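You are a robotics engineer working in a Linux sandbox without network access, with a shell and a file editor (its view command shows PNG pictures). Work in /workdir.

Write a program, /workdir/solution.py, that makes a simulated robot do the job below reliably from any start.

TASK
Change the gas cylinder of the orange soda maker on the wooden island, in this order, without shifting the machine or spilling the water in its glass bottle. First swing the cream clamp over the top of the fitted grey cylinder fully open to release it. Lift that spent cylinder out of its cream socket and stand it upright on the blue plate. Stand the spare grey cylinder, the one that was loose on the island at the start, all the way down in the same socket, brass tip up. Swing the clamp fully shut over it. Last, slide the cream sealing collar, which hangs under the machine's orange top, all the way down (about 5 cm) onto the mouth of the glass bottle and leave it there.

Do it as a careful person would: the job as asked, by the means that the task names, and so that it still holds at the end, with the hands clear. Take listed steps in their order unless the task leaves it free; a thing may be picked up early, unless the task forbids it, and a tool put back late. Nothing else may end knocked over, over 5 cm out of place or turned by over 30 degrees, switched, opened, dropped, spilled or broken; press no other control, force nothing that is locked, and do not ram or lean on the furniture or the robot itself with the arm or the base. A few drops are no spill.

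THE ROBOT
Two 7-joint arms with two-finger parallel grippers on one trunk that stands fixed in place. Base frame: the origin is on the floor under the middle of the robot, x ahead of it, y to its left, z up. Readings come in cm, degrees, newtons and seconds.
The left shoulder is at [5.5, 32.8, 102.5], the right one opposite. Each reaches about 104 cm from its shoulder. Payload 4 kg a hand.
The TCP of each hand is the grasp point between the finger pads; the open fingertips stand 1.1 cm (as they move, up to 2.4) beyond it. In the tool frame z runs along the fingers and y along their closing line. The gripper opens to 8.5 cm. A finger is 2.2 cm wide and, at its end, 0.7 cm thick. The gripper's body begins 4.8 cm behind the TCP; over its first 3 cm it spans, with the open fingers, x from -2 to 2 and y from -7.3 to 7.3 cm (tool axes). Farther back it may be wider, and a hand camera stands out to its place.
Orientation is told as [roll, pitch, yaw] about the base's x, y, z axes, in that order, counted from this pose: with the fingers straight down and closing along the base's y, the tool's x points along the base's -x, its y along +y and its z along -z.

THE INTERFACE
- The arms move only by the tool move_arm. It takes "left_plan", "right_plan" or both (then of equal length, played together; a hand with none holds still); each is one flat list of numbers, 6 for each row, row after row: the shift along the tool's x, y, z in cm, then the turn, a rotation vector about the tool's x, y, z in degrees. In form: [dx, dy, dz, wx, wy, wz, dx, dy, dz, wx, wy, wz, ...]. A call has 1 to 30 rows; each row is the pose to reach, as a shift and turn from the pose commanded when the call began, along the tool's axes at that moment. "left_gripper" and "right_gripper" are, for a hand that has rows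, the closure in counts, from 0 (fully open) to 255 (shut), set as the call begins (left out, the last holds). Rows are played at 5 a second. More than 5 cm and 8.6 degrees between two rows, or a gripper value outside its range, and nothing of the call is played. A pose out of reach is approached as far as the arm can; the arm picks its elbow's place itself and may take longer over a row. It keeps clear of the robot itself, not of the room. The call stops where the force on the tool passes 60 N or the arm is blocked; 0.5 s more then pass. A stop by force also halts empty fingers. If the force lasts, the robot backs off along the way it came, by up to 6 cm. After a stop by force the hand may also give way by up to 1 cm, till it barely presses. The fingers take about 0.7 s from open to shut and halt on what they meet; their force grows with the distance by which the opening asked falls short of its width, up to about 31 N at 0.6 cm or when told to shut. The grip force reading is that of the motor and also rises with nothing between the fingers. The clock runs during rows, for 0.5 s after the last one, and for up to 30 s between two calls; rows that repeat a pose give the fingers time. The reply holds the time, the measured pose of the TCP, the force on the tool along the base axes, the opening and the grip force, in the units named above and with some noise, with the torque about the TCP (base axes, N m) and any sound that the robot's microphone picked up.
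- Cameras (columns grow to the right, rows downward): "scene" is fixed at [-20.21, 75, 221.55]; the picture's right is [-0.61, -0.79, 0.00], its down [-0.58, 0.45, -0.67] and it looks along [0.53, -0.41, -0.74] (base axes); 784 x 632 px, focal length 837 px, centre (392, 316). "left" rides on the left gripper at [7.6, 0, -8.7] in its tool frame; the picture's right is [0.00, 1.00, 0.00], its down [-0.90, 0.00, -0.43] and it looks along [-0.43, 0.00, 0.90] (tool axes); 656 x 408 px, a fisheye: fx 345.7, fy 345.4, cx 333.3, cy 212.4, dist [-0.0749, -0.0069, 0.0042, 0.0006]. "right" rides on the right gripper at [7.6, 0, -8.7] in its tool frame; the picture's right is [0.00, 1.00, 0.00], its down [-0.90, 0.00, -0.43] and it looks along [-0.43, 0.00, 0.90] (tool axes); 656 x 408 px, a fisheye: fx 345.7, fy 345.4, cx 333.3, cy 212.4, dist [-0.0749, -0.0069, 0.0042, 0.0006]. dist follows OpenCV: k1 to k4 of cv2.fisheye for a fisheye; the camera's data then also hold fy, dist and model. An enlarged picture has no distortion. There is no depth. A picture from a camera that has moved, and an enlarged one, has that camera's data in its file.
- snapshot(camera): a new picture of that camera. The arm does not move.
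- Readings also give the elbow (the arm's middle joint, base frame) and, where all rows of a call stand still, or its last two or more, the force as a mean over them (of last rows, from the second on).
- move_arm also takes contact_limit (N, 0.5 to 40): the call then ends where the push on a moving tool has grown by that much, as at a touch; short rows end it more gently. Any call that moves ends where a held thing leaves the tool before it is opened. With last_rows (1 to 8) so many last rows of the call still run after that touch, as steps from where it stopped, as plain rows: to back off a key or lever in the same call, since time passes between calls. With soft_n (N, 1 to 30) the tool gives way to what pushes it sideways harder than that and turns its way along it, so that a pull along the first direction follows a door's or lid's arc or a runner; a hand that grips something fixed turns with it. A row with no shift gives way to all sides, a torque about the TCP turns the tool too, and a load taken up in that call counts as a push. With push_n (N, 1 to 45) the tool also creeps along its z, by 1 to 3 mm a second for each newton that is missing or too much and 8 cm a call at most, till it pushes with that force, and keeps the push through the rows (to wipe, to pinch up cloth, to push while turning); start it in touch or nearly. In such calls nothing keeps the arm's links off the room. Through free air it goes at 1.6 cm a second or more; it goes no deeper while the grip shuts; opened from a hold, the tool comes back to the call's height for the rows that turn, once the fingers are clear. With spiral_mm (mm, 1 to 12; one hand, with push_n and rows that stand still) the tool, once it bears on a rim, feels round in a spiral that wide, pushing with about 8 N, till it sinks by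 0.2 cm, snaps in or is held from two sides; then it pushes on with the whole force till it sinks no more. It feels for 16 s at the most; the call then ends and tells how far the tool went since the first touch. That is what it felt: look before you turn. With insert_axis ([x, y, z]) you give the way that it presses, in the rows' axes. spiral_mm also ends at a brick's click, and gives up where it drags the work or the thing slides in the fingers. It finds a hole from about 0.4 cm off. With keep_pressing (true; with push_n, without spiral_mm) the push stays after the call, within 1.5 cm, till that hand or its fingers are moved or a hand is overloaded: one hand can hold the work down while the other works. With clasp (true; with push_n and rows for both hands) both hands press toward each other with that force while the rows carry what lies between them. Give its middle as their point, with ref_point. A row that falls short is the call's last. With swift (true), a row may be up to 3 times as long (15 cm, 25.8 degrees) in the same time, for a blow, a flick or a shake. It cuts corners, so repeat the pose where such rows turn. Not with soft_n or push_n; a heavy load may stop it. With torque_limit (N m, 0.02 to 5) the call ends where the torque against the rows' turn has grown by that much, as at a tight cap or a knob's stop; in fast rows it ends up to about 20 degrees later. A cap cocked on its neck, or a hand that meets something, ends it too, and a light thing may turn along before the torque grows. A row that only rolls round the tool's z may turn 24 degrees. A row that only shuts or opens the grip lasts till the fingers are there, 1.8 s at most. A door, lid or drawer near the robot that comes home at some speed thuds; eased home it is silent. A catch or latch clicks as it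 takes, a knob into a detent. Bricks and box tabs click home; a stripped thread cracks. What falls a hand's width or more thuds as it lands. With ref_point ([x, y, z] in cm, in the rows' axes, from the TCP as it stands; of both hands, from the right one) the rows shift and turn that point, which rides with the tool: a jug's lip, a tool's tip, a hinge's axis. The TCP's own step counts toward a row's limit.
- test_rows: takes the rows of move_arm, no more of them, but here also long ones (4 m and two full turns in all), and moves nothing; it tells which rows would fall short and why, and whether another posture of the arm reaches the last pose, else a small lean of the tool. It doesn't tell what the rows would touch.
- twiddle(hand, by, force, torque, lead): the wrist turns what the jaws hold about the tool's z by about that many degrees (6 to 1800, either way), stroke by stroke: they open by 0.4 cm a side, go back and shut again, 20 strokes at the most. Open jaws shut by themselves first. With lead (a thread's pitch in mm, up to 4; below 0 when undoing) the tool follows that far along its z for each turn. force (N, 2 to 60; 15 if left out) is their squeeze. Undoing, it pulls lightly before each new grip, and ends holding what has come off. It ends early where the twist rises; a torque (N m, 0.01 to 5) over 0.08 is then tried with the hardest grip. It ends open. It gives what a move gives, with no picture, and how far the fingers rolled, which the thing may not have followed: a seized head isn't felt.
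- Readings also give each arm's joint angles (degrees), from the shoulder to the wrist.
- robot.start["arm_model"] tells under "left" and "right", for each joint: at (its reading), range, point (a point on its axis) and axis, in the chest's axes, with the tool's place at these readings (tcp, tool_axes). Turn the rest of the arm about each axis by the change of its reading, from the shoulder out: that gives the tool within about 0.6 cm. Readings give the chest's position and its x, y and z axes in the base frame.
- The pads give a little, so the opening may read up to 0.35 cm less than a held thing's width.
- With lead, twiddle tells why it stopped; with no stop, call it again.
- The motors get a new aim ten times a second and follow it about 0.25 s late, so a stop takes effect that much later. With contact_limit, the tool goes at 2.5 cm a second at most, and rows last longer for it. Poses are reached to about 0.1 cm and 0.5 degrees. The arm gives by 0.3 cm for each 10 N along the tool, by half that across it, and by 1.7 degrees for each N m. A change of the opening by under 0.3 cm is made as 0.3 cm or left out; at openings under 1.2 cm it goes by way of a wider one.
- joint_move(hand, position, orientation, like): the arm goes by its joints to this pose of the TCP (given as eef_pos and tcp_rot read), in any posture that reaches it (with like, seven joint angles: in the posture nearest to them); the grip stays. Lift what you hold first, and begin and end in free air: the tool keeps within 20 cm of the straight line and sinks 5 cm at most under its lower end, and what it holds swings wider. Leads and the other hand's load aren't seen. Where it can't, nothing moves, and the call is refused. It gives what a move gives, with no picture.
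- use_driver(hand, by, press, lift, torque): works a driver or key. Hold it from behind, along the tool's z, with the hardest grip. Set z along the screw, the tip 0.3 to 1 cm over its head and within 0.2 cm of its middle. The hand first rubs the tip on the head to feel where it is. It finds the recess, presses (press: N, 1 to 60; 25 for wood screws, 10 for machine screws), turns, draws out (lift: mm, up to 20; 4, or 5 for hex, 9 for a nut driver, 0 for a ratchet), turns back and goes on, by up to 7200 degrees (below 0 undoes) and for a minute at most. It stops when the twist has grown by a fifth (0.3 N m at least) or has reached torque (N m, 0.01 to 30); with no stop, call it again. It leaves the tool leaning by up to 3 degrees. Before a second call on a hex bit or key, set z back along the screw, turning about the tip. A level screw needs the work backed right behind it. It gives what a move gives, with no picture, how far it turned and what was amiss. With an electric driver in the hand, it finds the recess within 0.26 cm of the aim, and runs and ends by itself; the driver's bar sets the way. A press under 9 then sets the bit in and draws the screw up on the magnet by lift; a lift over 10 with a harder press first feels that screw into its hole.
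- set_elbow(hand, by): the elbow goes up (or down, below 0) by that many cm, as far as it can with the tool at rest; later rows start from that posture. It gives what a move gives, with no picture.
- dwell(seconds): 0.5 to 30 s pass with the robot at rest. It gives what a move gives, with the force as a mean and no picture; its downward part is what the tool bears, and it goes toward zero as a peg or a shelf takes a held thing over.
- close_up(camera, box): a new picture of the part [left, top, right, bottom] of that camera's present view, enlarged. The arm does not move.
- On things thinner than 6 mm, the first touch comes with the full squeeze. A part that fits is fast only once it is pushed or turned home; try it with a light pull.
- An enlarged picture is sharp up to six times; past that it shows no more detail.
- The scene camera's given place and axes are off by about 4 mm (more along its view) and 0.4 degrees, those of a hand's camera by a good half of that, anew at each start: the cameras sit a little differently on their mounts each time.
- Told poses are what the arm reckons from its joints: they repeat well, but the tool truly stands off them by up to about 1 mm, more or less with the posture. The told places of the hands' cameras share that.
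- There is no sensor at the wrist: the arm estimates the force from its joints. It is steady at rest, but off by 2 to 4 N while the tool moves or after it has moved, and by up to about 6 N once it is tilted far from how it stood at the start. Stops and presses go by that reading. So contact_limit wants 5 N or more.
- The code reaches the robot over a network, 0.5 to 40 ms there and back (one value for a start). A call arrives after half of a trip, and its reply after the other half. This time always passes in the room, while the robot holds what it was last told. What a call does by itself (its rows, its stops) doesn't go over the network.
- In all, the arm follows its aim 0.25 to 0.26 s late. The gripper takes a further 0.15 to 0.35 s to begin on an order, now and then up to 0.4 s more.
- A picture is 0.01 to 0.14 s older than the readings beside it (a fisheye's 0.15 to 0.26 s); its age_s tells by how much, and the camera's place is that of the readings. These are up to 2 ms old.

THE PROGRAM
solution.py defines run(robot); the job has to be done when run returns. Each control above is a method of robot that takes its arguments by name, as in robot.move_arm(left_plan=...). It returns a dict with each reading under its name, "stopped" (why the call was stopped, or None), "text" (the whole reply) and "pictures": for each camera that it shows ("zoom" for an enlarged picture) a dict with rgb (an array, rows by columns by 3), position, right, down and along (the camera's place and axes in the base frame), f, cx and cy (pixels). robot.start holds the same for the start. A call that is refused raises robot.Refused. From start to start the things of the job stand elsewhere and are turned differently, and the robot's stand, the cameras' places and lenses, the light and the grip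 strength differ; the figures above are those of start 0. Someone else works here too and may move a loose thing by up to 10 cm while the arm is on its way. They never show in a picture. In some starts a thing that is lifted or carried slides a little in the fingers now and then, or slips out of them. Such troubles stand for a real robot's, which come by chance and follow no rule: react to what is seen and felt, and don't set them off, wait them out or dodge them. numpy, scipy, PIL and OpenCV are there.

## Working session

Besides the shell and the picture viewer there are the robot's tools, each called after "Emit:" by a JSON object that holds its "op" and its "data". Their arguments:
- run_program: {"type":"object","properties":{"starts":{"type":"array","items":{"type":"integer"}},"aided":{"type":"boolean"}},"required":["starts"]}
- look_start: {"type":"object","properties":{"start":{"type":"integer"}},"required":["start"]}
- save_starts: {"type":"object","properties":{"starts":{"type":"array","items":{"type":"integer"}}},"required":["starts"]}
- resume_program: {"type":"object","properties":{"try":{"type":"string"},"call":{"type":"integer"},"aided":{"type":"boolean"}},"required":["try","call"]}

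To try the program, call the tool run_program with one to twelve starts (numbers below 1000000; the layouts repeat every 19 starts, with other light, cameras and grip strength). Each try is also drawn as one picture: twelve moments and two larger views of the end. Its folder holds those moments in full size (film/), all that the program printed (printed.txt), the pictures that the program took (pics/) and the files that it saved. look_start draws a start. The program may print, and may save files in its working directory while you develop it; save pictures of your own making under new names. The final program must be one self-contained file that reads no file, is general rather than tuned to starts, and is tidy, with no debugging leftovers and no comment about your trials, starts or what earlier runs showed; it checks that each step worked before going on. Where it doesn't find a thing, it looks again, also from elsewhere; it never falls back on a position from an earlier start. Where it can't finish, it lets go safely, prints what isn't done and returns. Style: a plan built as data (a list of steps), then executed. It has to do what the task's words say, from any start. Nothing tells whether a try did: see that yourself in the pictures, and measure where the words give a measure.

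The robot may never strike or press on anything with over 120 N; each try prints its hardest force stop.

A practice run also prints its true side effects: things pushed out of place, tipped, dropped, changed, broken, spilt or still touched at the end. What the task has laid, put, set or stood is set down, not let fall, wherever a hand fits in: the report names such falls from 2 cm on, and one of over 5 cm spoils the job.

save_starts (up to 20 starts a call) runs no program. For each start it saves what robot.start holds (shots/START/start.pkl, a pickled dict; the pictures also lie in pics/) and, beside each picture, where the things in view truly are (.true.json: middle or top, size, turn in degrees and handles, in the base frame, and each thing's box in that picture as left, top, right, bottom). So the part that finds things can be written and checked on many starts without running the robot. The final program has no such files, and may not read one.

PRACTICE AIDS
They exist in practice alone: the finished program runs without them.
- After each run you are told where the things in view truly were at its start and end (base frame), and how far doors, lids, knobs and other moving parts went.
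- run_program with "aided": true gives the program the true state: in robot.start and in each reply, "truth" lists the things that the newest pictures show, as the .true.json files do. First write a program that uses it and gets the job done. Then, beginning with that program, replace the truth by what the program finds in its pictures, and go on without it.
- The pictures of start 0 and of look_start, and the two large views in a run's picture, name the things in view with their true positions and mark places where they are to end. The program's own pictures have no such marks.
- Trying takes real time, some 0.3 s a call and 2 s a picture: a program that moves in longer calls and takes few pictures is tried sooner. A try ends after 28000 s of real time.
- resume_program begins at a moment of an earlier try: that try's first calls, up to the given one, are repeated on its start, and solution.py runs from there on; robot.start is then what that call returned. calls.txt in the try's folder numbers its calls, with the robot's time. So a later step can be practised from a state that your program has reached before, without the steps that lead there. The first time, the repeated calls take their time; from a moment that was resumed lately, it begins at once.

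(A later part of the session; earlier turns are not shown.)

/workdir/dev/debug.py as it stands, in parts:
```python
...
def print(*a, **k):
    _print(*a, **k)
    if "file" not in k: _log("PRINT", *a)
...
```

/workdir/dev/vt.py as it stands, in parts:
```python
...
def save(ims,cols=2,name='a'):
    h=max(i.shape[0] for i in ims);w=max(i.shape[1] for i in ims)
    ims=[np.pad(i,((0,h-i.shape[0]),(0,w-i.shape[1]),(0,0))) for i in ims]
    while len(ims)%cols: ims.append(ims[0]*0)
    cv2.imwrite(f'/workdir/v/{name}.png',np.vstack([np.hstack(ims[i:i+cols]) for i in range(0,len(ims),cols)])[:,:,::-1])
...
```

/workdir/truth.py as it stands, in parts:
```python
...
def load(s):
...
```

Emit:
{"op": "run_program", "data": {"starts": [232,233,234,235,236,237,239,5003,70011,123456,654321,999001]}}

```text
start 232: the program ran to its end; ended at 442 s after 352 calls; force stops 0; side effects: none; picture: runs/036_start232/film.png
truly, at the start (base frame, cm): soda maker cylinder clamp middle [54.1, -23.8, 123.7], turned to -0.0 degrees (shut 0.0, open 100.0); soda gas cylinder middle [54.3, -23.6, 107.8], turned -45.0 degrees; side plate middle [58.6, 17.4, 92.1], turned -159.0 degrees; soda gas cylinder middle [46.3, -40.7, 106.0], turned -67.0 degrees; soda maker cylinder bay top [54.3, -23.6, 92.8], turned 135.0 degrees; soda maker sealing head middle [63.6, -14.3, 117.4], slid to 0.06 (shut 0.0, open 5.3); soda maker middle [59.2, -18.7, 107.7], turned 135.0 degrees; soda maker gas button middle [62.2, -15.7, 124.8], slid to -0.0 (shut 0.0, open 0.3); soda carafe middle [62.9, -15.0, 101.9], turned 180.0 degrees
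truly, at the end (base frame, cm): soda maker cylinder clamp middle [54.1, -23.8, 123.7], turned to -0.0 degrees (shut 0.0, open 100.0); soda gas cylinder middle [58.7, 16.9, 106.5], turned -20.0 degrees; side plate middle [58.6, 17.4, 92.1], turned -159.0 degrees; soda gas cylinder middle [54.3, -23.7, 107.8], turned -67.0 degrees; soda maker cylinder bay top [54.3, -23.6, 92.8], turned 135.0 degrees; soda maker sealing head middle [63.6, -14.3, 112.1], slid to 5.3 (shut 0.0, open 5.3); soda maker gas button middle [62.2, -15.7, 124.8], slid to -0.0 (shut 0.0, open 0.3); soda maker middle [59.2, -18.7, 107.7], turned 135.0 degrees
truly, parts that move: soda maker cylinder clamp turns from 0 (shut) to 100 (open) degrees: -0 at the start, -0 to 100 on the way, -0 at the end; soda maker sealing head slides from 0 (shut) to 53 (open) mm: 0.6 at the start, 0.4 to 53 on the way, 53 at the end; soda maker gas button slides from 0 (shut) to 3 (open) mm: -0 at the start, -0 to -0 on the way, -0 at the end
Done: find the soda maker, the plate and the spare cylinder.
Done: swing the clamp open.
Done: stand the spent cylinder on the plate.
Done: stand the spare cylinder in the socket.
Done: swing the clamp shut.
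Done: slide the collar down onto the bottle.
Done: take the hands clear.

start 233: the program ran to its end; ended at 415 s after 367 calls; force stops 0; side effects: none; picture: runs/036_start233/film.png
truly, at the start (base frame, cm): soda maker cylinder clamp middle [65.9, 31.9, 123.7], turned to -0.0 degrees (shut 0.0, open 100.0); soda gas cylinder middle [65.9, 32.2, 107.8], turned 0.0 degrees; side plate middle [19.3, 52.8, 92.1], turned 21.0 degrees; soda gas cylinder middle [56.1, 11.2, 106.0], turned -160.0 degrees; soda maker cylinder bay top [65.9, 32.2, 92.8], turned -180.0 degrees; soda maker sealing head middle [65.9, 45.4, 117.4], slid to 0.06 (shut 0.0, open 5.3); soda maker middle [65.9, 39.2, 107.7], turned -180.0 degrees; soda maker gas button middle [65.9, 43.4, 124.8], slid to -0.0 (shut 0.0, open 0.3); soda carafe middle [65.9, 44.4, 101.9], turned -135.0 degrees
truly, at the end (base frame, cm): soda maker cylinder clamp middle [65.9, 31.9, 123.7], turned to -0.0 degrees (shut 0.0, open 100.0); soda gas cylinder middle [19.8, 52.7, 106.5], turned 91.0 degrees; side plate middle [19.3, 52.8, 92.1], turned 21.0 degrees; soda gas cylinder middle [65.8, 32.2, 107.8], turned -143.0 degrees; soda maker cylinder bay top [65.9, 32.2, 92.8], turned 180.0 degrees; soda maker sealing head middle [65.9, 45.4, 112.1], slid to 5.3 (shut 0.0, open 5.3); soda maker gas button middle [65.9, 43.4, 124.8], slid to -0.0 (shut 0.0, open 0.3); soda maker middle [65.9, 39.2, 107.7], turned 180.0 degrees
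truly, parts that move: soda maker cylinder clamp turns from 0 (shut) to 100 (open) degrees: -0 at the start, -0 to 100 on the way, -0 at the end; soda maker sealing head slides from 0 (shut) to 53 (open) mm: 0.6 at the start, 0.4 to 53 on the way, 53 at the end; soda maker gas button slides from 0 (shut) to 3 (open) mm: -0 at the start, -0 to -0 on the way, -0 at the end
Done: find the soda maker, the plate and the spare cylinder.
Done: swing the clamp open.
Done: stand the spent cylinder on the plate.
Done: stand the spare cylinder in the socket.
Done: swing the clamp shut.
Done: slide the collar down onto the bottle.
Done: take the hands clear.

start 234: the program ran to its end; ended at 506 s after 426 calls; force stops 0; side effects: none; picture: runs/036_start234/film.png
truly, at the start (base frame, cm): soda maker cylinder clamp middle [52.0, -38.8, 123.7], turned to -0.0 degrees (shut 0.0, open 100.0); soda gas cylinder middle [52.2, -38.6, 107.8], turned -45.0 degrees; side plate middle [48.6, 2.1, 92.1], turned 166.0 degrees; soda gas cylinder middle [42.7, -66.2, 106.0], turned -162.0 degrees; soda maker cylinder bay top [52.2, -38.6, 92.8], turned 135.0 degrees; soda maker sealing head middle [61.5, -29.3, 117.4], slid to 0.06 (shut 0.0, open 5.3); soda maker middle [57.1, -33.7, 107.7], turned 135.0 degrees; soda maker gas button middle [60.1, -30.7, 124.8], slid to -0.0 (shut 0.0, open 0.3); soda carafe middle [60.8, -30.0, 101.9], turned 180.0 degrees
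truly, at the end (base frame, cm): soda maker cylinder clamp middle [52.0, -38.8, 123.7], turned to -0.0 degrees (shut 0.0, open 100.0); soda gas cylinder middle [48.5, 2.3, 106.5], turned -23.0 degrees; side plate middle [48.6, 2.1, 92.1], turned 166.0 degrees; soda gas cylinder middle [52.2, -38.5, 107.8], turned -155.0 degrees; soda maker sealing head middle [61.5, -29.3, 112.1], slid to 5.3 (shut 0.0, open 5.3); soda maker gas button middle [60.1, -30.7, 124.8], slid to -0.0 (shut 0.0, open 0.3); soda maker middle [57.1, -33.7, 107.7], turned 135.0 degrees
truly, parts that move: soda maker cylinder clamp turns from 0 (shut) to 100 (open) degrees: -0 at the start, -0 to 100 on the way, -0 at the end; soda maker sealing head slides from 0 (shut) to 53 (open) mm: 0.6 at the start, 0.4 to 53 on the way, 53 at the end; soda maker gas button slides from 0 (shut) to 3 (open) mm: -0 at the start, -0 to -0 on the way, -0 at the end
Done: find the soda maker, the plate and the spare cylinder.
Done: swing the clamp open.
Done: stand the spent cylinder on the plate.
Trying again to stand the spare cylinder in the socket: the spare cylinder slipped or touched something.
Trying again to stand the spare cylinder in the socket: the spare cylinder slipped or touched something.
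Done: stand the spare cylinder in the socket.
Done: swing the clamp shut.
Done: slide the collar down onto the bottle.
Done: take the hands clear.

start 235: the program ran to its end; ended at 438 s after 353 calls; force stops 0; side effects: none; picture: runs/036_start235/film.png
truly, at the start (base frame, cm): soda maker cylinder clamp middle [60.8, 29.9, 123.7], turned to -0.0 degrees (shut 0.0, open 100.0); soda gas cylinder middle [60.8, 30.2, 107.8], turned 0.0 degrees; side plate middle [35.4, 64.8, 92.1], turned 166.0 degrees; soda gas cylinder middle [58.3, 6.1, 106.0], turned -178.0 degrees; soda maker cylinder bay top [60.8, 30.2, 92.8], turned -180.0 degrees; soda maker sealing head middle [60.8, 43.4, 117.4], slid to 0.06 (shut 0.0, open 5.3); soda maker middle [60.8, 37.2, 107.7], turned -180.0 degrees; soda maker gas button middle [60.8, 41.4, 124.8], slid to -0.0 (shut 0.0, open 0.3); soda carafe middle [60.8, 42.4, 101.9], turned -135.0 degrees
truly, at the end (base frame, cm): soda maker cylinder clamp middle [60.8, 29.9, 123.7], turned to -0.0 degrees (shut 0.0, open 100.0); soda gas cylinder middle [35.7, 64.4, 106.5], turned 42.0 degrees; side plate middle [35.4, 64.8, 92.1], turned 166.0 degrees; soda gas cylinder middle [60.9, 30.2, 107.8], turned -177.0 degrees; soda maker cylinder bay top [60.8, 30.2, 92.8], turned -180.0 degrees; soda maker sealing head middle [60.8, 43.4, 112.1], slid to 5.3 (shut 0.0, open 5.3); soda maker gas button middle [60.8, 41.4, 124.8], slid to -0.0 (shut 0.0, open 0.3); soda maker middle [60.8, 37.2, 107.7], turned -180.0 degrees; soda carafe middle [60.8, 42.4, 101.9], turned -135.0 degrees
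truly, parts that move: soda maker cylinder clamp turns from 0 (shut) to 100 (open) degrees: -0 at the start, -0 to 100 on the way, -0 at the end; soda maker sealing head slides from 0 (shut) to 53 (open) mm: 0.6 at the start, 0.4 to 53 on the way, 53 at the end; soda maker gas button slides from 0 (shut) to 3 (open) mm: -0 at the start, -0 to -0 on the way, -0 at the end
Done: find the soda maker, the plate and the spare cylinder.
Done: swing the clamp open.
Done: stand the spent cylinder on the plate.
Done: stand the spare cylinder in the socket.
Done: swing the clamp shut.
Done: slide the collar down onto the bottle.
Done: take the hands clear.

start 236: the program ran to its end; ended at 431 s after 356 calls; force stops 0; side effects: none; picture: runs/036_start236/film.png
truly, at the start (base frame, cm): soda maker cylinder clamp middle [64.2, -20.8, 123.7], turned to -0.0 degrees (shut 0.0, open 100.0); soda gas cylinder middle [64.4, -20.6, 107.8], turned -45.0 degrees; side plate middle [61.2, 10.8, 92.1], turned -5.0 degrees; soda gas cylinder middle [51.5, -45.3, 106.0], turned -52.0 degrees; soda maker cylinder bay top [64.4, -20.6, 92.8], turned 135.0 degrees; soda maker sealing head middle [73.7, -11.3, 117.4], slid to 0.06 (shut 0.0, open 5.3); soda maker middle [69.3, -15.7, 107.7], turned 135.0 degrees; soda maker gas button middle [72.3, -12.7, 124.8], slid to -0.0 (shut 0.0, open 0.3); soda carafe middle [73.0, -12.0, 101.9], turned 180.0 degrees
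truly, at the end (base frame, cm): soda maker cylinder clamp middle [64.2, -20.8, 123.7], turned to -0.0 degrees (shut 0.0, open 100.0); soda gas cylinder middle [61.1, 10.8, 106.5], turned -13.0 degrees; side plate middle [61.2, 10.8, 92.1], turned -6.0 degrees; soda gas cylinder middle [64.4, -20.6, 107.8], turned -59.0 degrees; soda maker cylinder bay top [64.4, -20.6, 92.8], turned 135.0 degrees; soda maker sealing head middle [73.7, -11.3, 112.1], slid to 5.3 (shut 0.0, open 5.3); soda maker gas button middle [72.3, -12.7, 124.8], slid to -0.0 (shut 0.0, open 0.3)
truly, parts that move: soda maker cylinder clamp turns from 0 (shut) to 100 (open) degrees: -0 at the start, -0 to 100 on the way, -0 at the end; soda maker sealing head slides from 0 (shut) to 53 (open) mm: 0.6 at the start, 0.4 to 53 on the way, 53 at the end; soda maker gas button slides from 0 (shut) to 3 (open) mm: -0 at the start, -0 to -0 on the way, -0 at the end
Done: find the soda maker, the plate and the spare cylinder.
Done: swing the clamp open.
Done: stand the spent cylinder on the plate.
Done: stand the spare cylinder in the socket.
Done: swing the clamp shut.
Done: slide the collar down onto the bottle.
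Done: take the hands clear.

start 237: the program ran to its end; ended at 605 s after 446 calls; force stops 0; side effects: none; picture: runs/036_start237/film.png
truly, at the start (base frame, cm): soda maker cylinder clamp middle [69.2, -22.5, 123.7], turned to -0.0 degrees (shut 0.0, open 100.0); soda gas cylinder middle [69.4, -22.3, 107.8], turned -45.0 degrees; side plate middle [87.2, 17.4, 92.1], turned -23.0 degrees; soda gas cylinder middle [54.9, -27.3, 106.0], turned -136.0 degrees; soda maker cylinder bay top [69.4, -22.3, 92.8], turned 135.0 degrees; soda maker sealing head middle [78.7, -13.0, 117.4], slid to 0.06 (shut 0.0, open 5.3); soda maker middle [74.3, -17.4, 107.7], turned 135.0 degrees
truly, at the end (base frame, cm): soda maker cylinder clamp middle [69.2, -22.5, 123.7], turned to -0.0 degrees (shut 0.0, open 100.0); soda gas cylinder middle [87.0, 17.4, 106.5], turned -57.0 degrees; side plate middle [87.2, 17.4, 92.1], turned -23.0 degrees; soda gas cylinder middle [69.3, -22.2, 107.8], turned -94.0 degrees; soda maker cylinder bay top [69.4, -22.3, 92.8], turned 135.0 degrees; soda maker sealing head middle [78.7, -13.0, 112.1], slid to 5.3 (shut 0.0, open 5.3); soda maker gas button middle [77.3, -14.4, 124.8], slid to -0.0 (shut 0.0, open 0.3)
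truly, parts that move: soda maker cylinder clamp turns from 0 (shut) to 100 (open) degrees: -0 at the start, -0 to 100 on the way, -0 at the end; soda maker sealing head slides from 0 (shut) to 53 (open) mm: 0.6 at the start, 0.4 to 53 on the way, 53 at the end; soda maker gas button slides from 0 (shut) to 3 (open) mm: -0 at the start, -0 to -0 on the way, -0 at the end; citrus press lever turns from 0 (shut) to 108 (open) degrees: -0 at the start, -0 to -0 on the way, -0 at the end
Done: find the soda maker, the plate and the spare cylinder.
Done: swing the clamp open.
Done: stand the spent cylinder on the plate.
Done: stand the spare cylinder in the socket.
Done: swing the clamp shut.
Done: slide the collar down onto the bottle.
Done: take the hands clear.

start 239: the program ran to its end; ended at 458 s after 391 calls; force stops 0; side effects: none; picture: runs/036_start239/film.png
truly, at the start (base frame, cm): soda maker cylinder clamp middle [84.7, 20.2, 123.7], turned to -0.0 degrees (shut 0.0, open 100.0); soda gas cylinder middle [84.7, 20.5, 107.8], turned 0.0 degrees; side plate middle [50.9, 45.1, 92.1], turned 83.0 degrees; soda gas cylinder middle [75.6, 5.4, 106.0], turned -11.0 degrees; soda maker cylinder bay top [84.7, 20.5, 92.8], turned -180.0 degrees; soda maker sealing head middle [84.7, 33.6, 117.4], slid to 0.06 (shut 0.0, open 5.3)
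truly, at the end (base frame, cm): soda maker cylinder clamp middle [84.7, 20.2, 123.7], turned to -0.0 degrees (shut 0.0, open 100.0); soda gas cylinder middle [51.0, 44.3, 106.5], turned 18.0 degrees; side plate middle [50.9, 45.1, 92.1], turned 83.0 degrees; soda gas cylinder middle [84.6, 20.4, 107.8], turned -16.0 degrees; soda maker cylinder bay top [84.7, 20.5, 92.8], turned 180.0 degrees; soda maker sealing head middle [84.7, 33.6, 112.1], slid to 5.3 (shut 0.0, open 5.3); soda maker gas button middle [84.7, 31.7, 124.8], slid to -0.0 (shut 0.0, open 0.3)
truly, parts that move: soda maker cylinder clamp turns from 0 (shut) to 100 (open) degrees: -0 at the start, -0 to 100 on the way, -0 at the end; soda maker sealing head slides from 0 (shut) to 53 (open) mm: 0.6 at the start, 0.4 to 53 on the way, 53 at the end; soda maker gas button slides from 0 (shut) to 3 (open) mm: -0 at the start, -0 to -0 on the way, -0 at the end
Done: find the soda maker, the plate and the spare cylinder.
Done: swing the clamp open.
Done: stand the spent cylinder on the plate.
Done: stand the spare cylinder in the socket.
Done: swing the clamp shut.
Done: slide the collar down onto the bottle.
Done: take the hands clear.

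start 5003: the program ran to its end; ended at 451 s after 363 calls; force stops 0; side effects: none; picture: runs/036_start5003/film.png
truly, at the start (base frame, cm): soda maker cylinder clamp middle [52.0, -38.8, 123.7], turned to -0.0 degrees (shut 0.0, open 100.0); soda gas cylinder middle [52.2, -38.6, 107.8], turned -45.0 degrees; side plate middle [48.6, 2.1, 92.1], turned 166.0 degrees; soda gas cylinder middle [42.7, -66.2, 106.0], turned -162.0 degrees; soda maker cylinder bay top [52.2, -38.6, 92.8], turned 135.0 degrees; soda maker sealing head middle [61.5, -29.3, 117.4], slid to 0.06 (shut 0.0, open 5.3); soda maker middle [57.1, -33.7, 107.7], turned 135.0 degrees; soda maker gas button middle [60.1, -30.7, 124.8], slid to -0.0 (shut 0.0, open 0.3); soda carafe middle [60.8, -30.0, 101.9], turned 180.0 degrees
truly, at the end (base frame, cm): soda maker cylinder clamp middle [52.0, -38.8, 123.7], turned to -0.0 degrees (shut 0.0, open 100.0); soda gas cylinder middle [49.1, 1.7, 106.5], turned -29.0 degrees; side plate middle [48.6, 2.1, 92.1], turned 166.0 degrees; soda gas cylinder middle [52.3, -38.7, 107.8], turned -152.0 degrees; soda maker sealing head middle [61.5, -29.3, 112.1], slid to 5.3 (shut 0.0, open 5.3); soda maker gas button middle [60.1, -30.7, 124.8], slid to -0.0 (shut 0.0, open 0.3); soda maker middle [57.1, -33.7, 107.7], turned 135.0 degrees
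truly, parts that move: soda maker cylinder clamp turns from 0 (shut) to 100 (open) degrees: -0 at the start, -0 to 100 on the way, -0 at the end; soda maker sealing head slides from 0 (shut) to 53 (open) mm: 0.6 at the start, 0.4 to 53 on the way, 53 at the end; soda maker gas button slides from 0 (shut) to 3 (open) mm: -0 at the start, -0 to -0 on the way, -0 at the end
Done: find the soda maker, the plate and the spare cylinder.
Done: swing the clamp open.
Done: stand the spent cylinder on the plate.
Done: stand the spare cylinder in the socket.
Done: swing the clamp shut.
Done: slide the collar down onto the bottle.
Done: take the hands clear.

start 70011: the program ran to its end; ended at 386 s after 322 calls; force stops 0; side effects: none; picture: runs/036_start70011/film.png
truly, at the start (base frame, cm): soda maker cylinder clamp middle [83.9, 35.1, 123.7], turned to -0.0 degrees (shut 0.0, open 100.0); soda gas cylinder middle [83.9, 35.4, 107.8], turned 0.0 degrees; side plate middle [47.4, 77.4, 92.1], turned -92.0 degrees; soda gas cylinder middle [83.0, 10.2, 106.0], turned 36.0 degrees; soda maker cylinder bay top [83.9, 35.4, 92.8], turned -180.0 degrees; soda maker sealing head middle [83.9, 48.5, 117.4], slid to 0.06 (shut 0.0, open 5.3)
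truly, at the end (base frame, cm): soda maker cylinder clamp middle [83.9, 35.1, 123.7], turned to -0.0 degrees (shut 0.0, open 100.0); soda gas cylinder middle [47.4, 77.3, 106.5], turned 24.0 degrees; side plate middle [47.4, 77.4, 92.1], turned -92.0 degrees; soda gas cylinder middle [84.0, 35.3, 107.8], turned 55.0 degrees; soda maker cylinder bay top [83.9, 35.4, 92.8], turned 180.0 degrees; soda maker sealing head middle [83.9, 48.5, 112.1], slid to 5.3 (shut 0.0, open 5.3); soda maker gas button middle [83.9, 46.6, 124.8], slid to -0.0 (shut 0.0, open 0.3)
truly, parts that move: soda maker cylinder clamp turns from 0 (shut) to 100 (open) degrees: -0 at the start, -0 to 100 on the way, -0 at the end; soda maker sealing head slides from 0 (shut) to 53 (open) mm: 0.6 at the start, 0.4 to 53 on the way, 53 at the end; soda maker gas button slides from 0 (shut) to 3 (open) mm: -0 at the start, -0 to -0 on the way, -0 at the end
Done: find the soda maker, the plate and the spare cylinder.
Done: swing the clamp open.
Done: stand the spent cylinder on the plate.
Done: stand the spare cylinder in the socket.
Done: swing the clamp shut.
Done: slide the collar down onto the bottle.
Done: take the hands clear.

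start 123456: the program ran to its end; ended at 385 s after 321 calls; force stops 0; side effects: none; picture: runs/036_start123456/film.png
truly, at the start (base frame, cm): soda maker cylinder clamp middle [86.1, 25.8, 123.7], turned to -0.0 degrees (shut 0.0, open 100.0); soda gas cylinder middle [86.1, 26.1, 107.8], turned 0.0 degrees; side plate middle [67.5, 59.6, 92.1], turned 136.0 degrees; soda gas cylinder middle [79.0, 6.3, 106.0], turned -95.0 degrees; soda maker cylinder bay top [86.1, 26.1, 92.8], turned -180.0 degrees; soda maker sealing head middle [86.1, 39.3, 117.4], slid to 0.06 (shut 0.0, open 5.3)
truly, at the end (base frame, cm): soda maker cylinder clamp middle [86.1, 25.8, 123.7], turned to -0.0 degrees (shut 0.0, open 100.0); soda gas cylinder middle [67.8, 59.7, 106.5], turned 8.0 degrees; side plate middle [67.5, 59.6, 92.1], turned 136.0 degrees; soda gas cylinder middle [86.1, 26.0, 107.8], turned -82.0 degrees; soda maker cylinder bay top [86.1, 26.1, 92.8], turned 180.0 degrees; soda maker sealing head middle [86.1, 39.3, 112.1], slid to 5.3 (shut 0.0, open 5.3)
truly, parts that move: soda maker cylinder clamp turns from 0 (shut) to 100 (open) degrees: -0 at the start, -0 to 100 on the way, -0 at the end; soda maker sealing head slides from 0 (shut) to 53 (open) mm: 0.6 at the start, 0.4 to 53 on the way, 53 at the end; soda maker gas button slides from 0 (shut) to 3 (open) mm: -0 at the start, -0 to -0 on the way, -0 at the end
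Done: find the soda maker, the plate and the spare cylinder.
Done: swing the clamp open.
Done: stand the spent cylinder on the plate.
Done: stand the spare cylinder in the socket.
Done: swing the clamp shut.
Done: slide the collar down onto the bottle.
Done: take the hands clear.

start 654321: the program ran to its end; ended at 393 s after 339 calls; force stops 0; side effects: none; picture: runs/036_start654321/film.png
truly, at the start (base frame, cm): soda maker cylinder clamp middle [70.5, 27.3, 123.7], turned to -0.0 degrees (shut 0.0, open 100.0); soda gas cylinder middle [70.5, 27.6, 107.8], turned 0.0 degrees; side plate middle [33.5, 50.8, 92.1], turned -67.0 degrees; soda gas cylinder middle [73.9, -3.6, 106.0], turned 114.0 degrees; soda maker cylinder bay top [70.5, 27.6, 92.8], turned -180.0 degrees; soda maker sealing head middle [70.5, 40.8, 117.4], slid to 0.06 (shut 0.0, open 5.3); soda maker middle [70.5, 34.6, 107.7], turned -180.0 degrees; soda maker gas button middle [70.5, 38.8, 124.8], slid to -0.0 (shut 0.0, open 0.3); soda carafe middle [70.5, 39.8, 101.9], turned -135.0 degrees
truly, at the end (base frame, cm): soda maker cylinder clamp middle [70.5, 27.3, 123.7], turned to -0.0 degrees (shut 0.0, open 100.0); soda gas cylinder middle [33.6, 51.1, 106.5], turned 24.0 degrees; side plate middle [33.5, 50.8, 92.1], turned -67.0 degrees; soda gas cylinder middle [70.5, 27.5, 107.8], turned 163.0 degrees; soda maker cylinder bay top [70.5, 27.6, 92.8], turned 180.0 degrees; soda maker sealing head middle [70.5, 40.8, 112.1], slid to 5.3 (shut 0.0, open 5.3); soda maker gas button middle [70.5, 38.8, 124.8], slid to -0.0 (shut 0.0, open 0.3); soda maker middle [70.5, 34.6, 107.7], turned 180.0 degrees
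truly, parts that move: soda maker cylinder clamp turns from 0 (shut) to 100 (open) degrees: -0 at the start, -0 to 100 on the way, -0 at the end; soda maker sealing head slides from 0 (shut) to 53 (open) mm: 0.6 at the start, 0.4 to 53 on the way, 53 at the end; soda maker gas button slides from 0 (shut) to 3 (open) mm: -0 at the start, -0 to -0 on the way, -0 at the end
Done: find the soda maker, the plate and the spare cylinder.
Done: swing the clamp open.
Done: stand the spent cylinder on the plate.
Done: stand the spare cylinder in the socket.
Done: swing the clamp shut.
Done: slide the collar down onto the bottle.
Done: take the hands clear.

start 999001: the program ran to its end; ended at 373 s after 311 calls; force stops 0; side effects: none; picture: runs/036_start999001/film.png
truly, at the start (base frame, cm): soda maker cylinder clamp middle [83.2, 28.3, 123.7], turned to -0.0 degrees (shut 0.0, open 100.0); soda gas cylinder middle [83.2, 28.6, 107.8], turned 0.0 degrees; side plate middle [40.4, 32.0, 92.1], turned 9.0 degrees; soda gas cylinder middle [75.7, 2.4, 106.0], turned -161.0 degrees; soda maker sealing head middle [83.2, 41.8, 117.4], slid to 0.06 (shut 0.0, open 5.3)
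truly, at the end (base frame, cm): soda maker cylinder clamp middle [83.2, 28.3, 123.7], turned to -0.0 degrees (shut 0.0, open 100.0); soda gas cylinder middle [40.3, 32.2, 106.5], turned 42.0 degrees; side plate middle [40.4, 32.0, 92.1], turned 9.0 degrees; soda gas cylinder middle [83.2, 28.7, 107.8], turned -143.0 degrees; soda maker cylinder bay top [83.2, 28.6, 92.8], turned 180.0 degrees; soda maker sealing head middle [83.2, 41.8, 112.1], slid to 5.3 (shut 0.0, open 5.3); soda maker gas button middle [83.2, 39.8, 124.8], slid to -0.0 (shut 0.0, open 0.3)
truly, parts that move: soda maker cylinder clamp turns from 0 (shut) to 100 (open) degrees: -0 at the start, -0 to 100 on the way, -0 at the end; soda maker sealing head slides from 0 (shut) to 53 (open) mm: 0.6 at the start, 0.4 to 53 on the way, 53 at the end; soda maker gas button slides from 0 (shut) to 3 (open) mm: -0 at the start, -0 to -0 on the way, -0 at the end
Done: find the soda maker, the plate and the spare cylinder.
Done: swing the clamp open.
Done: stand the spent cylinder on the plate.
Done: stand the spare cylinder in the socket.
Done: swing the clamp shut.
Done: slide the collar down onto the bottle.
Done: take the hands clear.
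```

```bash
cd /workdir && cmp solution.py runs/036_start234/solution.py && cmp solution.py runs/032_start240/solution.py && echo same-as-tested; python3 - <<'E'
import json,glob,numpy as np
from PIL import Image, ImageDraw
fs=[f for f in sorted(glob.glob('runs/036_start234/pics/*_right.json'))]
sel=[]
for f in fs:
    d=json.load(open(f)); n=int(f.split('/')[-1][:3])
    if 180<n<345:
        print(n, np.round(d['position'],1), end=' | ')
        sel.append(f[:-5]+'.png')
print(len(sel))
W,H=328,204
cols=6; rows=(len(sel)+cols-1)//cols
im=Image.new('RGB',(W*cols,H*rows))
for i,f in enumerate(sel):
    p=Image.open(f).convert('RGB').resize((W,H))
    ImageDraw.Draw(p).text((4,4),f.split('/')[-1][:3],fill='yellow')
    im.paste(p,((i%cols)*W,(i//cols)*H))
im.save('/tmp/m036.png')
E
```

```text
same-as-tested
184 [ 41.6 -30.7 151.8] | 188 [ 44.1 -45.7 151.7] | 192 [ 41.3 -61.7 150.1] | 198 [ 27.  -83.1 132.9] | 203 [ 27.8 -77.4 117.5] | 207 [ 31.1 -74.3 117.5] | 211 [ 35.6 -71.  117.5] | 215 [ 35.6 -71.  117.5] | 218 [ 35.5 -71.1 118.9] | 222 [ 35.7 -70.5 119.1] | 225 [ 35.7 -70.5 119.1] | 229 [ 27.7 -76.4 119.1] | 232 [ 27.7 -76.4 119.1] | 237 [ 28.8 -77.6 117.6] | 241 [ 32.3 -74.6 117.5] | 245 [ 36.4 -71.  117.4] | 249 [ 36.4 -71.1 117.4] | 252 [ 36.4 -71.  118.9] | 255 [ 36.4 -71.  118.9] | 259 [ 29.  -77.7 118.9] | 262 [ 29.  -77.7 118.9] | 267 [ 28.7 -77.6 117.6] | 271 [ 32.2 -74.5 117.5] | 275 [ 36.3 -71.  117.4] | 279 [ 36.3 -71.  117.4] | 282 [ 36.2 -70.8 118.9] | 286 [ 41.  -63.5 118.9] | 290 [ 45.7 -56.9 120.1] | 295 [ 46.2 -50.  123.2] | 300 [ 46.3 -44.4 123.3] | 303 [ 46.3 -44.4 123.3] | 315 [ 46.  -44.9 119.2] | 318 [ 46.1 -44.9 119.2] | 322 [ 39.4 -52.3 119. ] | 332 [ 44.4 -68.7 149.1] | 336 [ 47.  -56.8 149.2] | 340 [ 46.1 -45.5 149.7] | 37
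```

View /workdir/runs/036_start234/film.png

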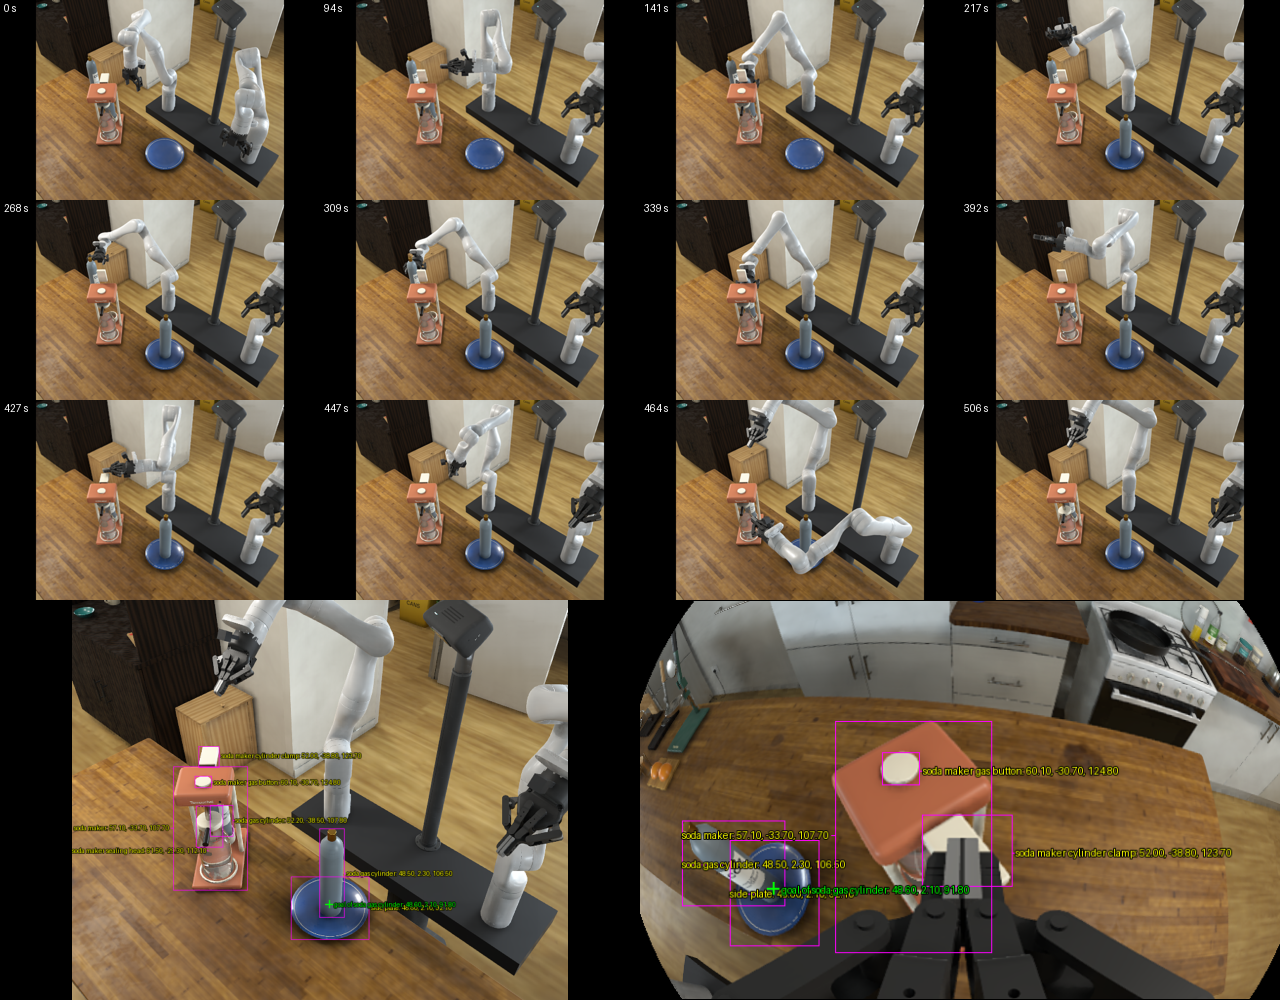

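View /tmp/m036.png

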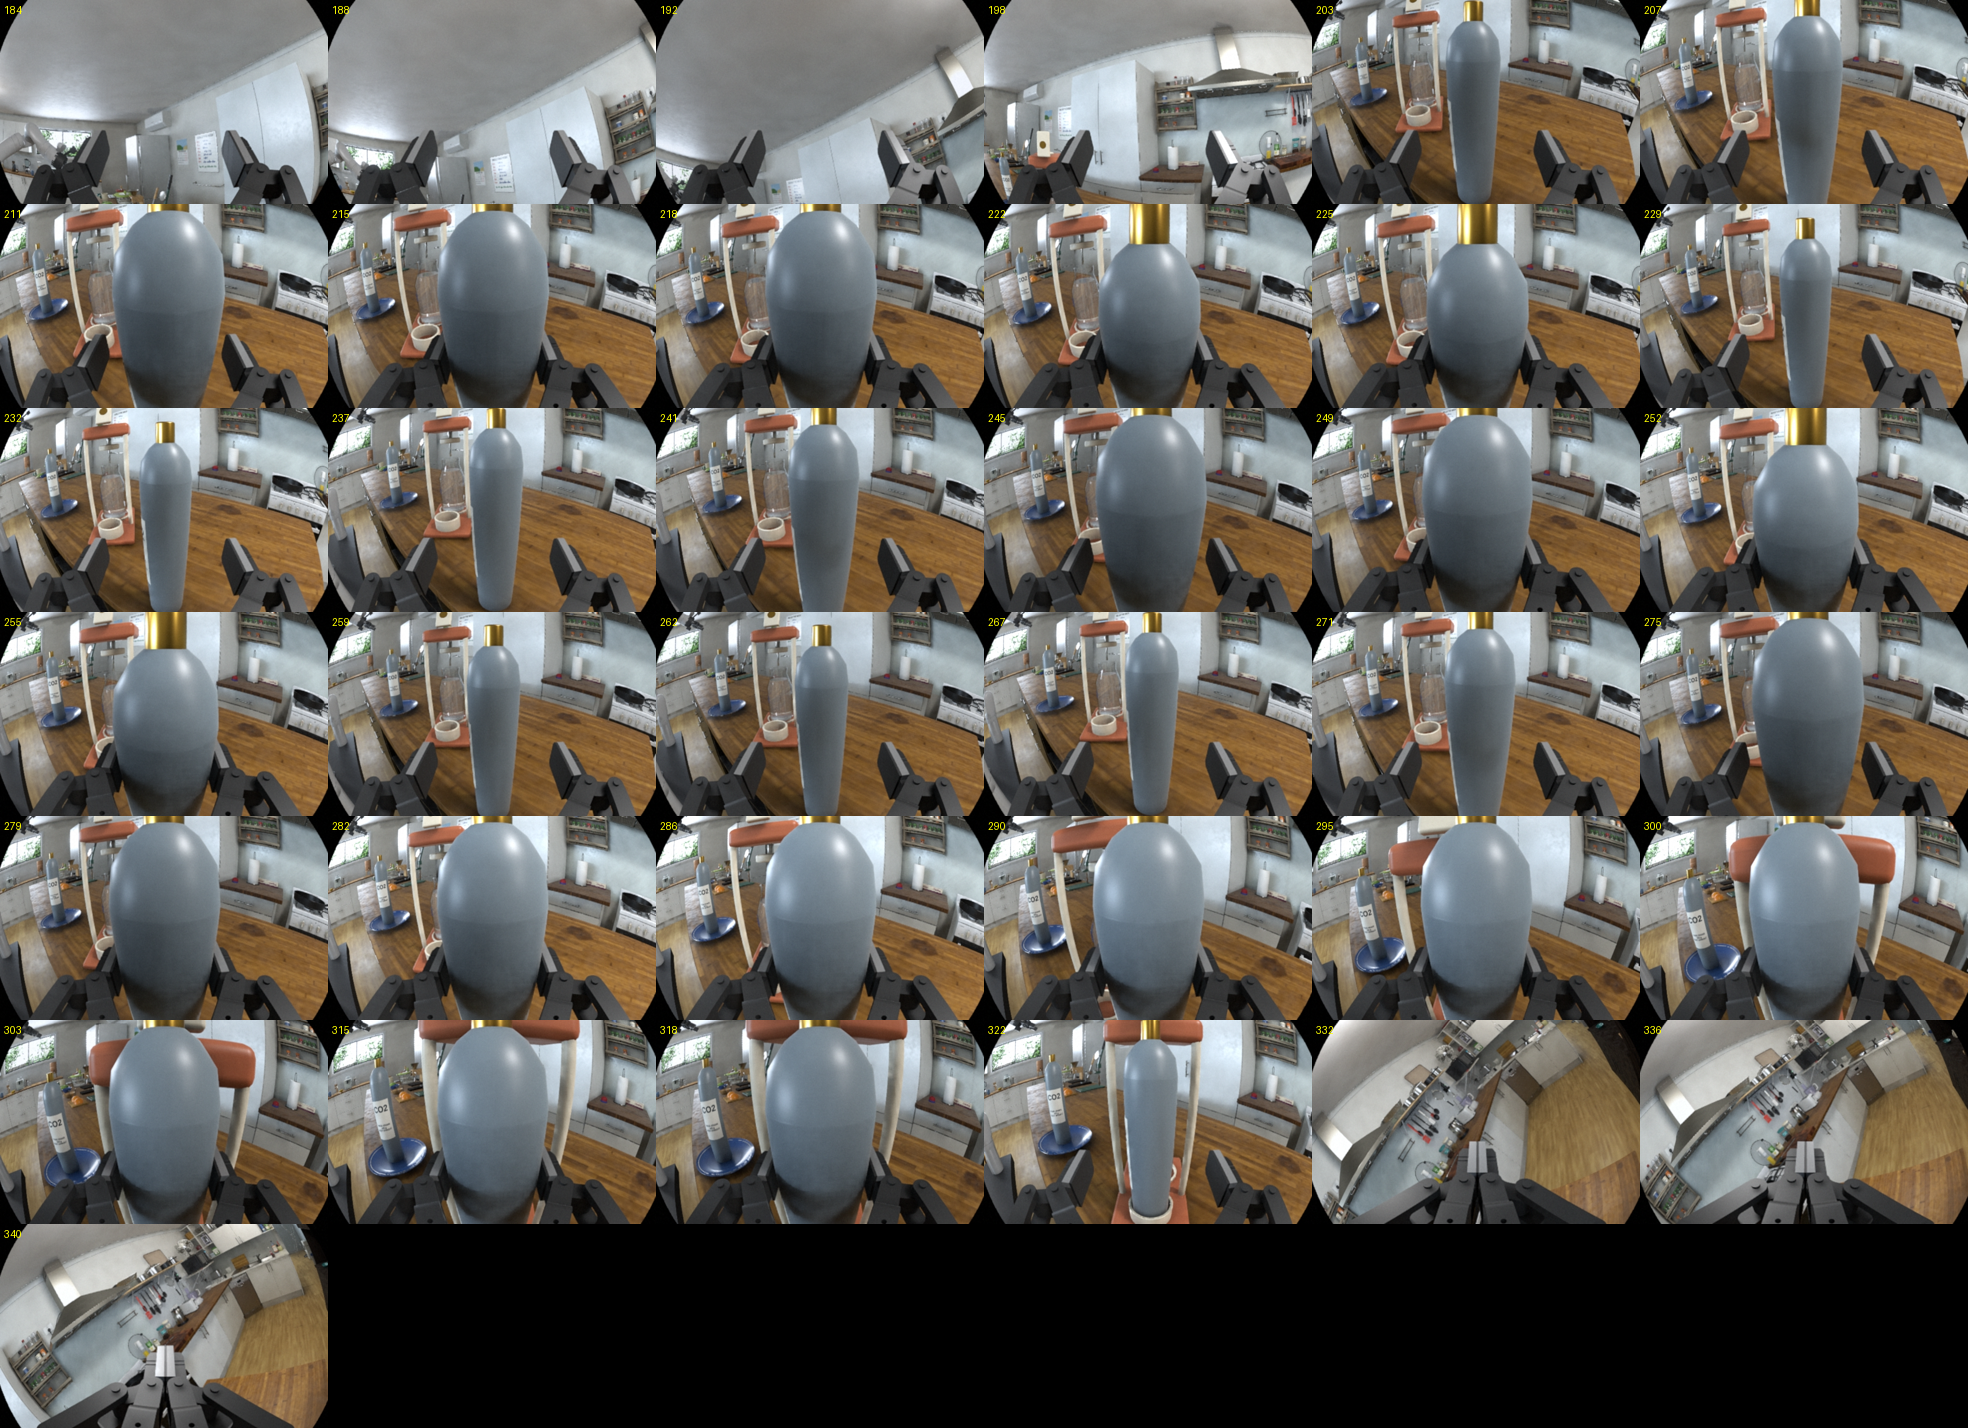

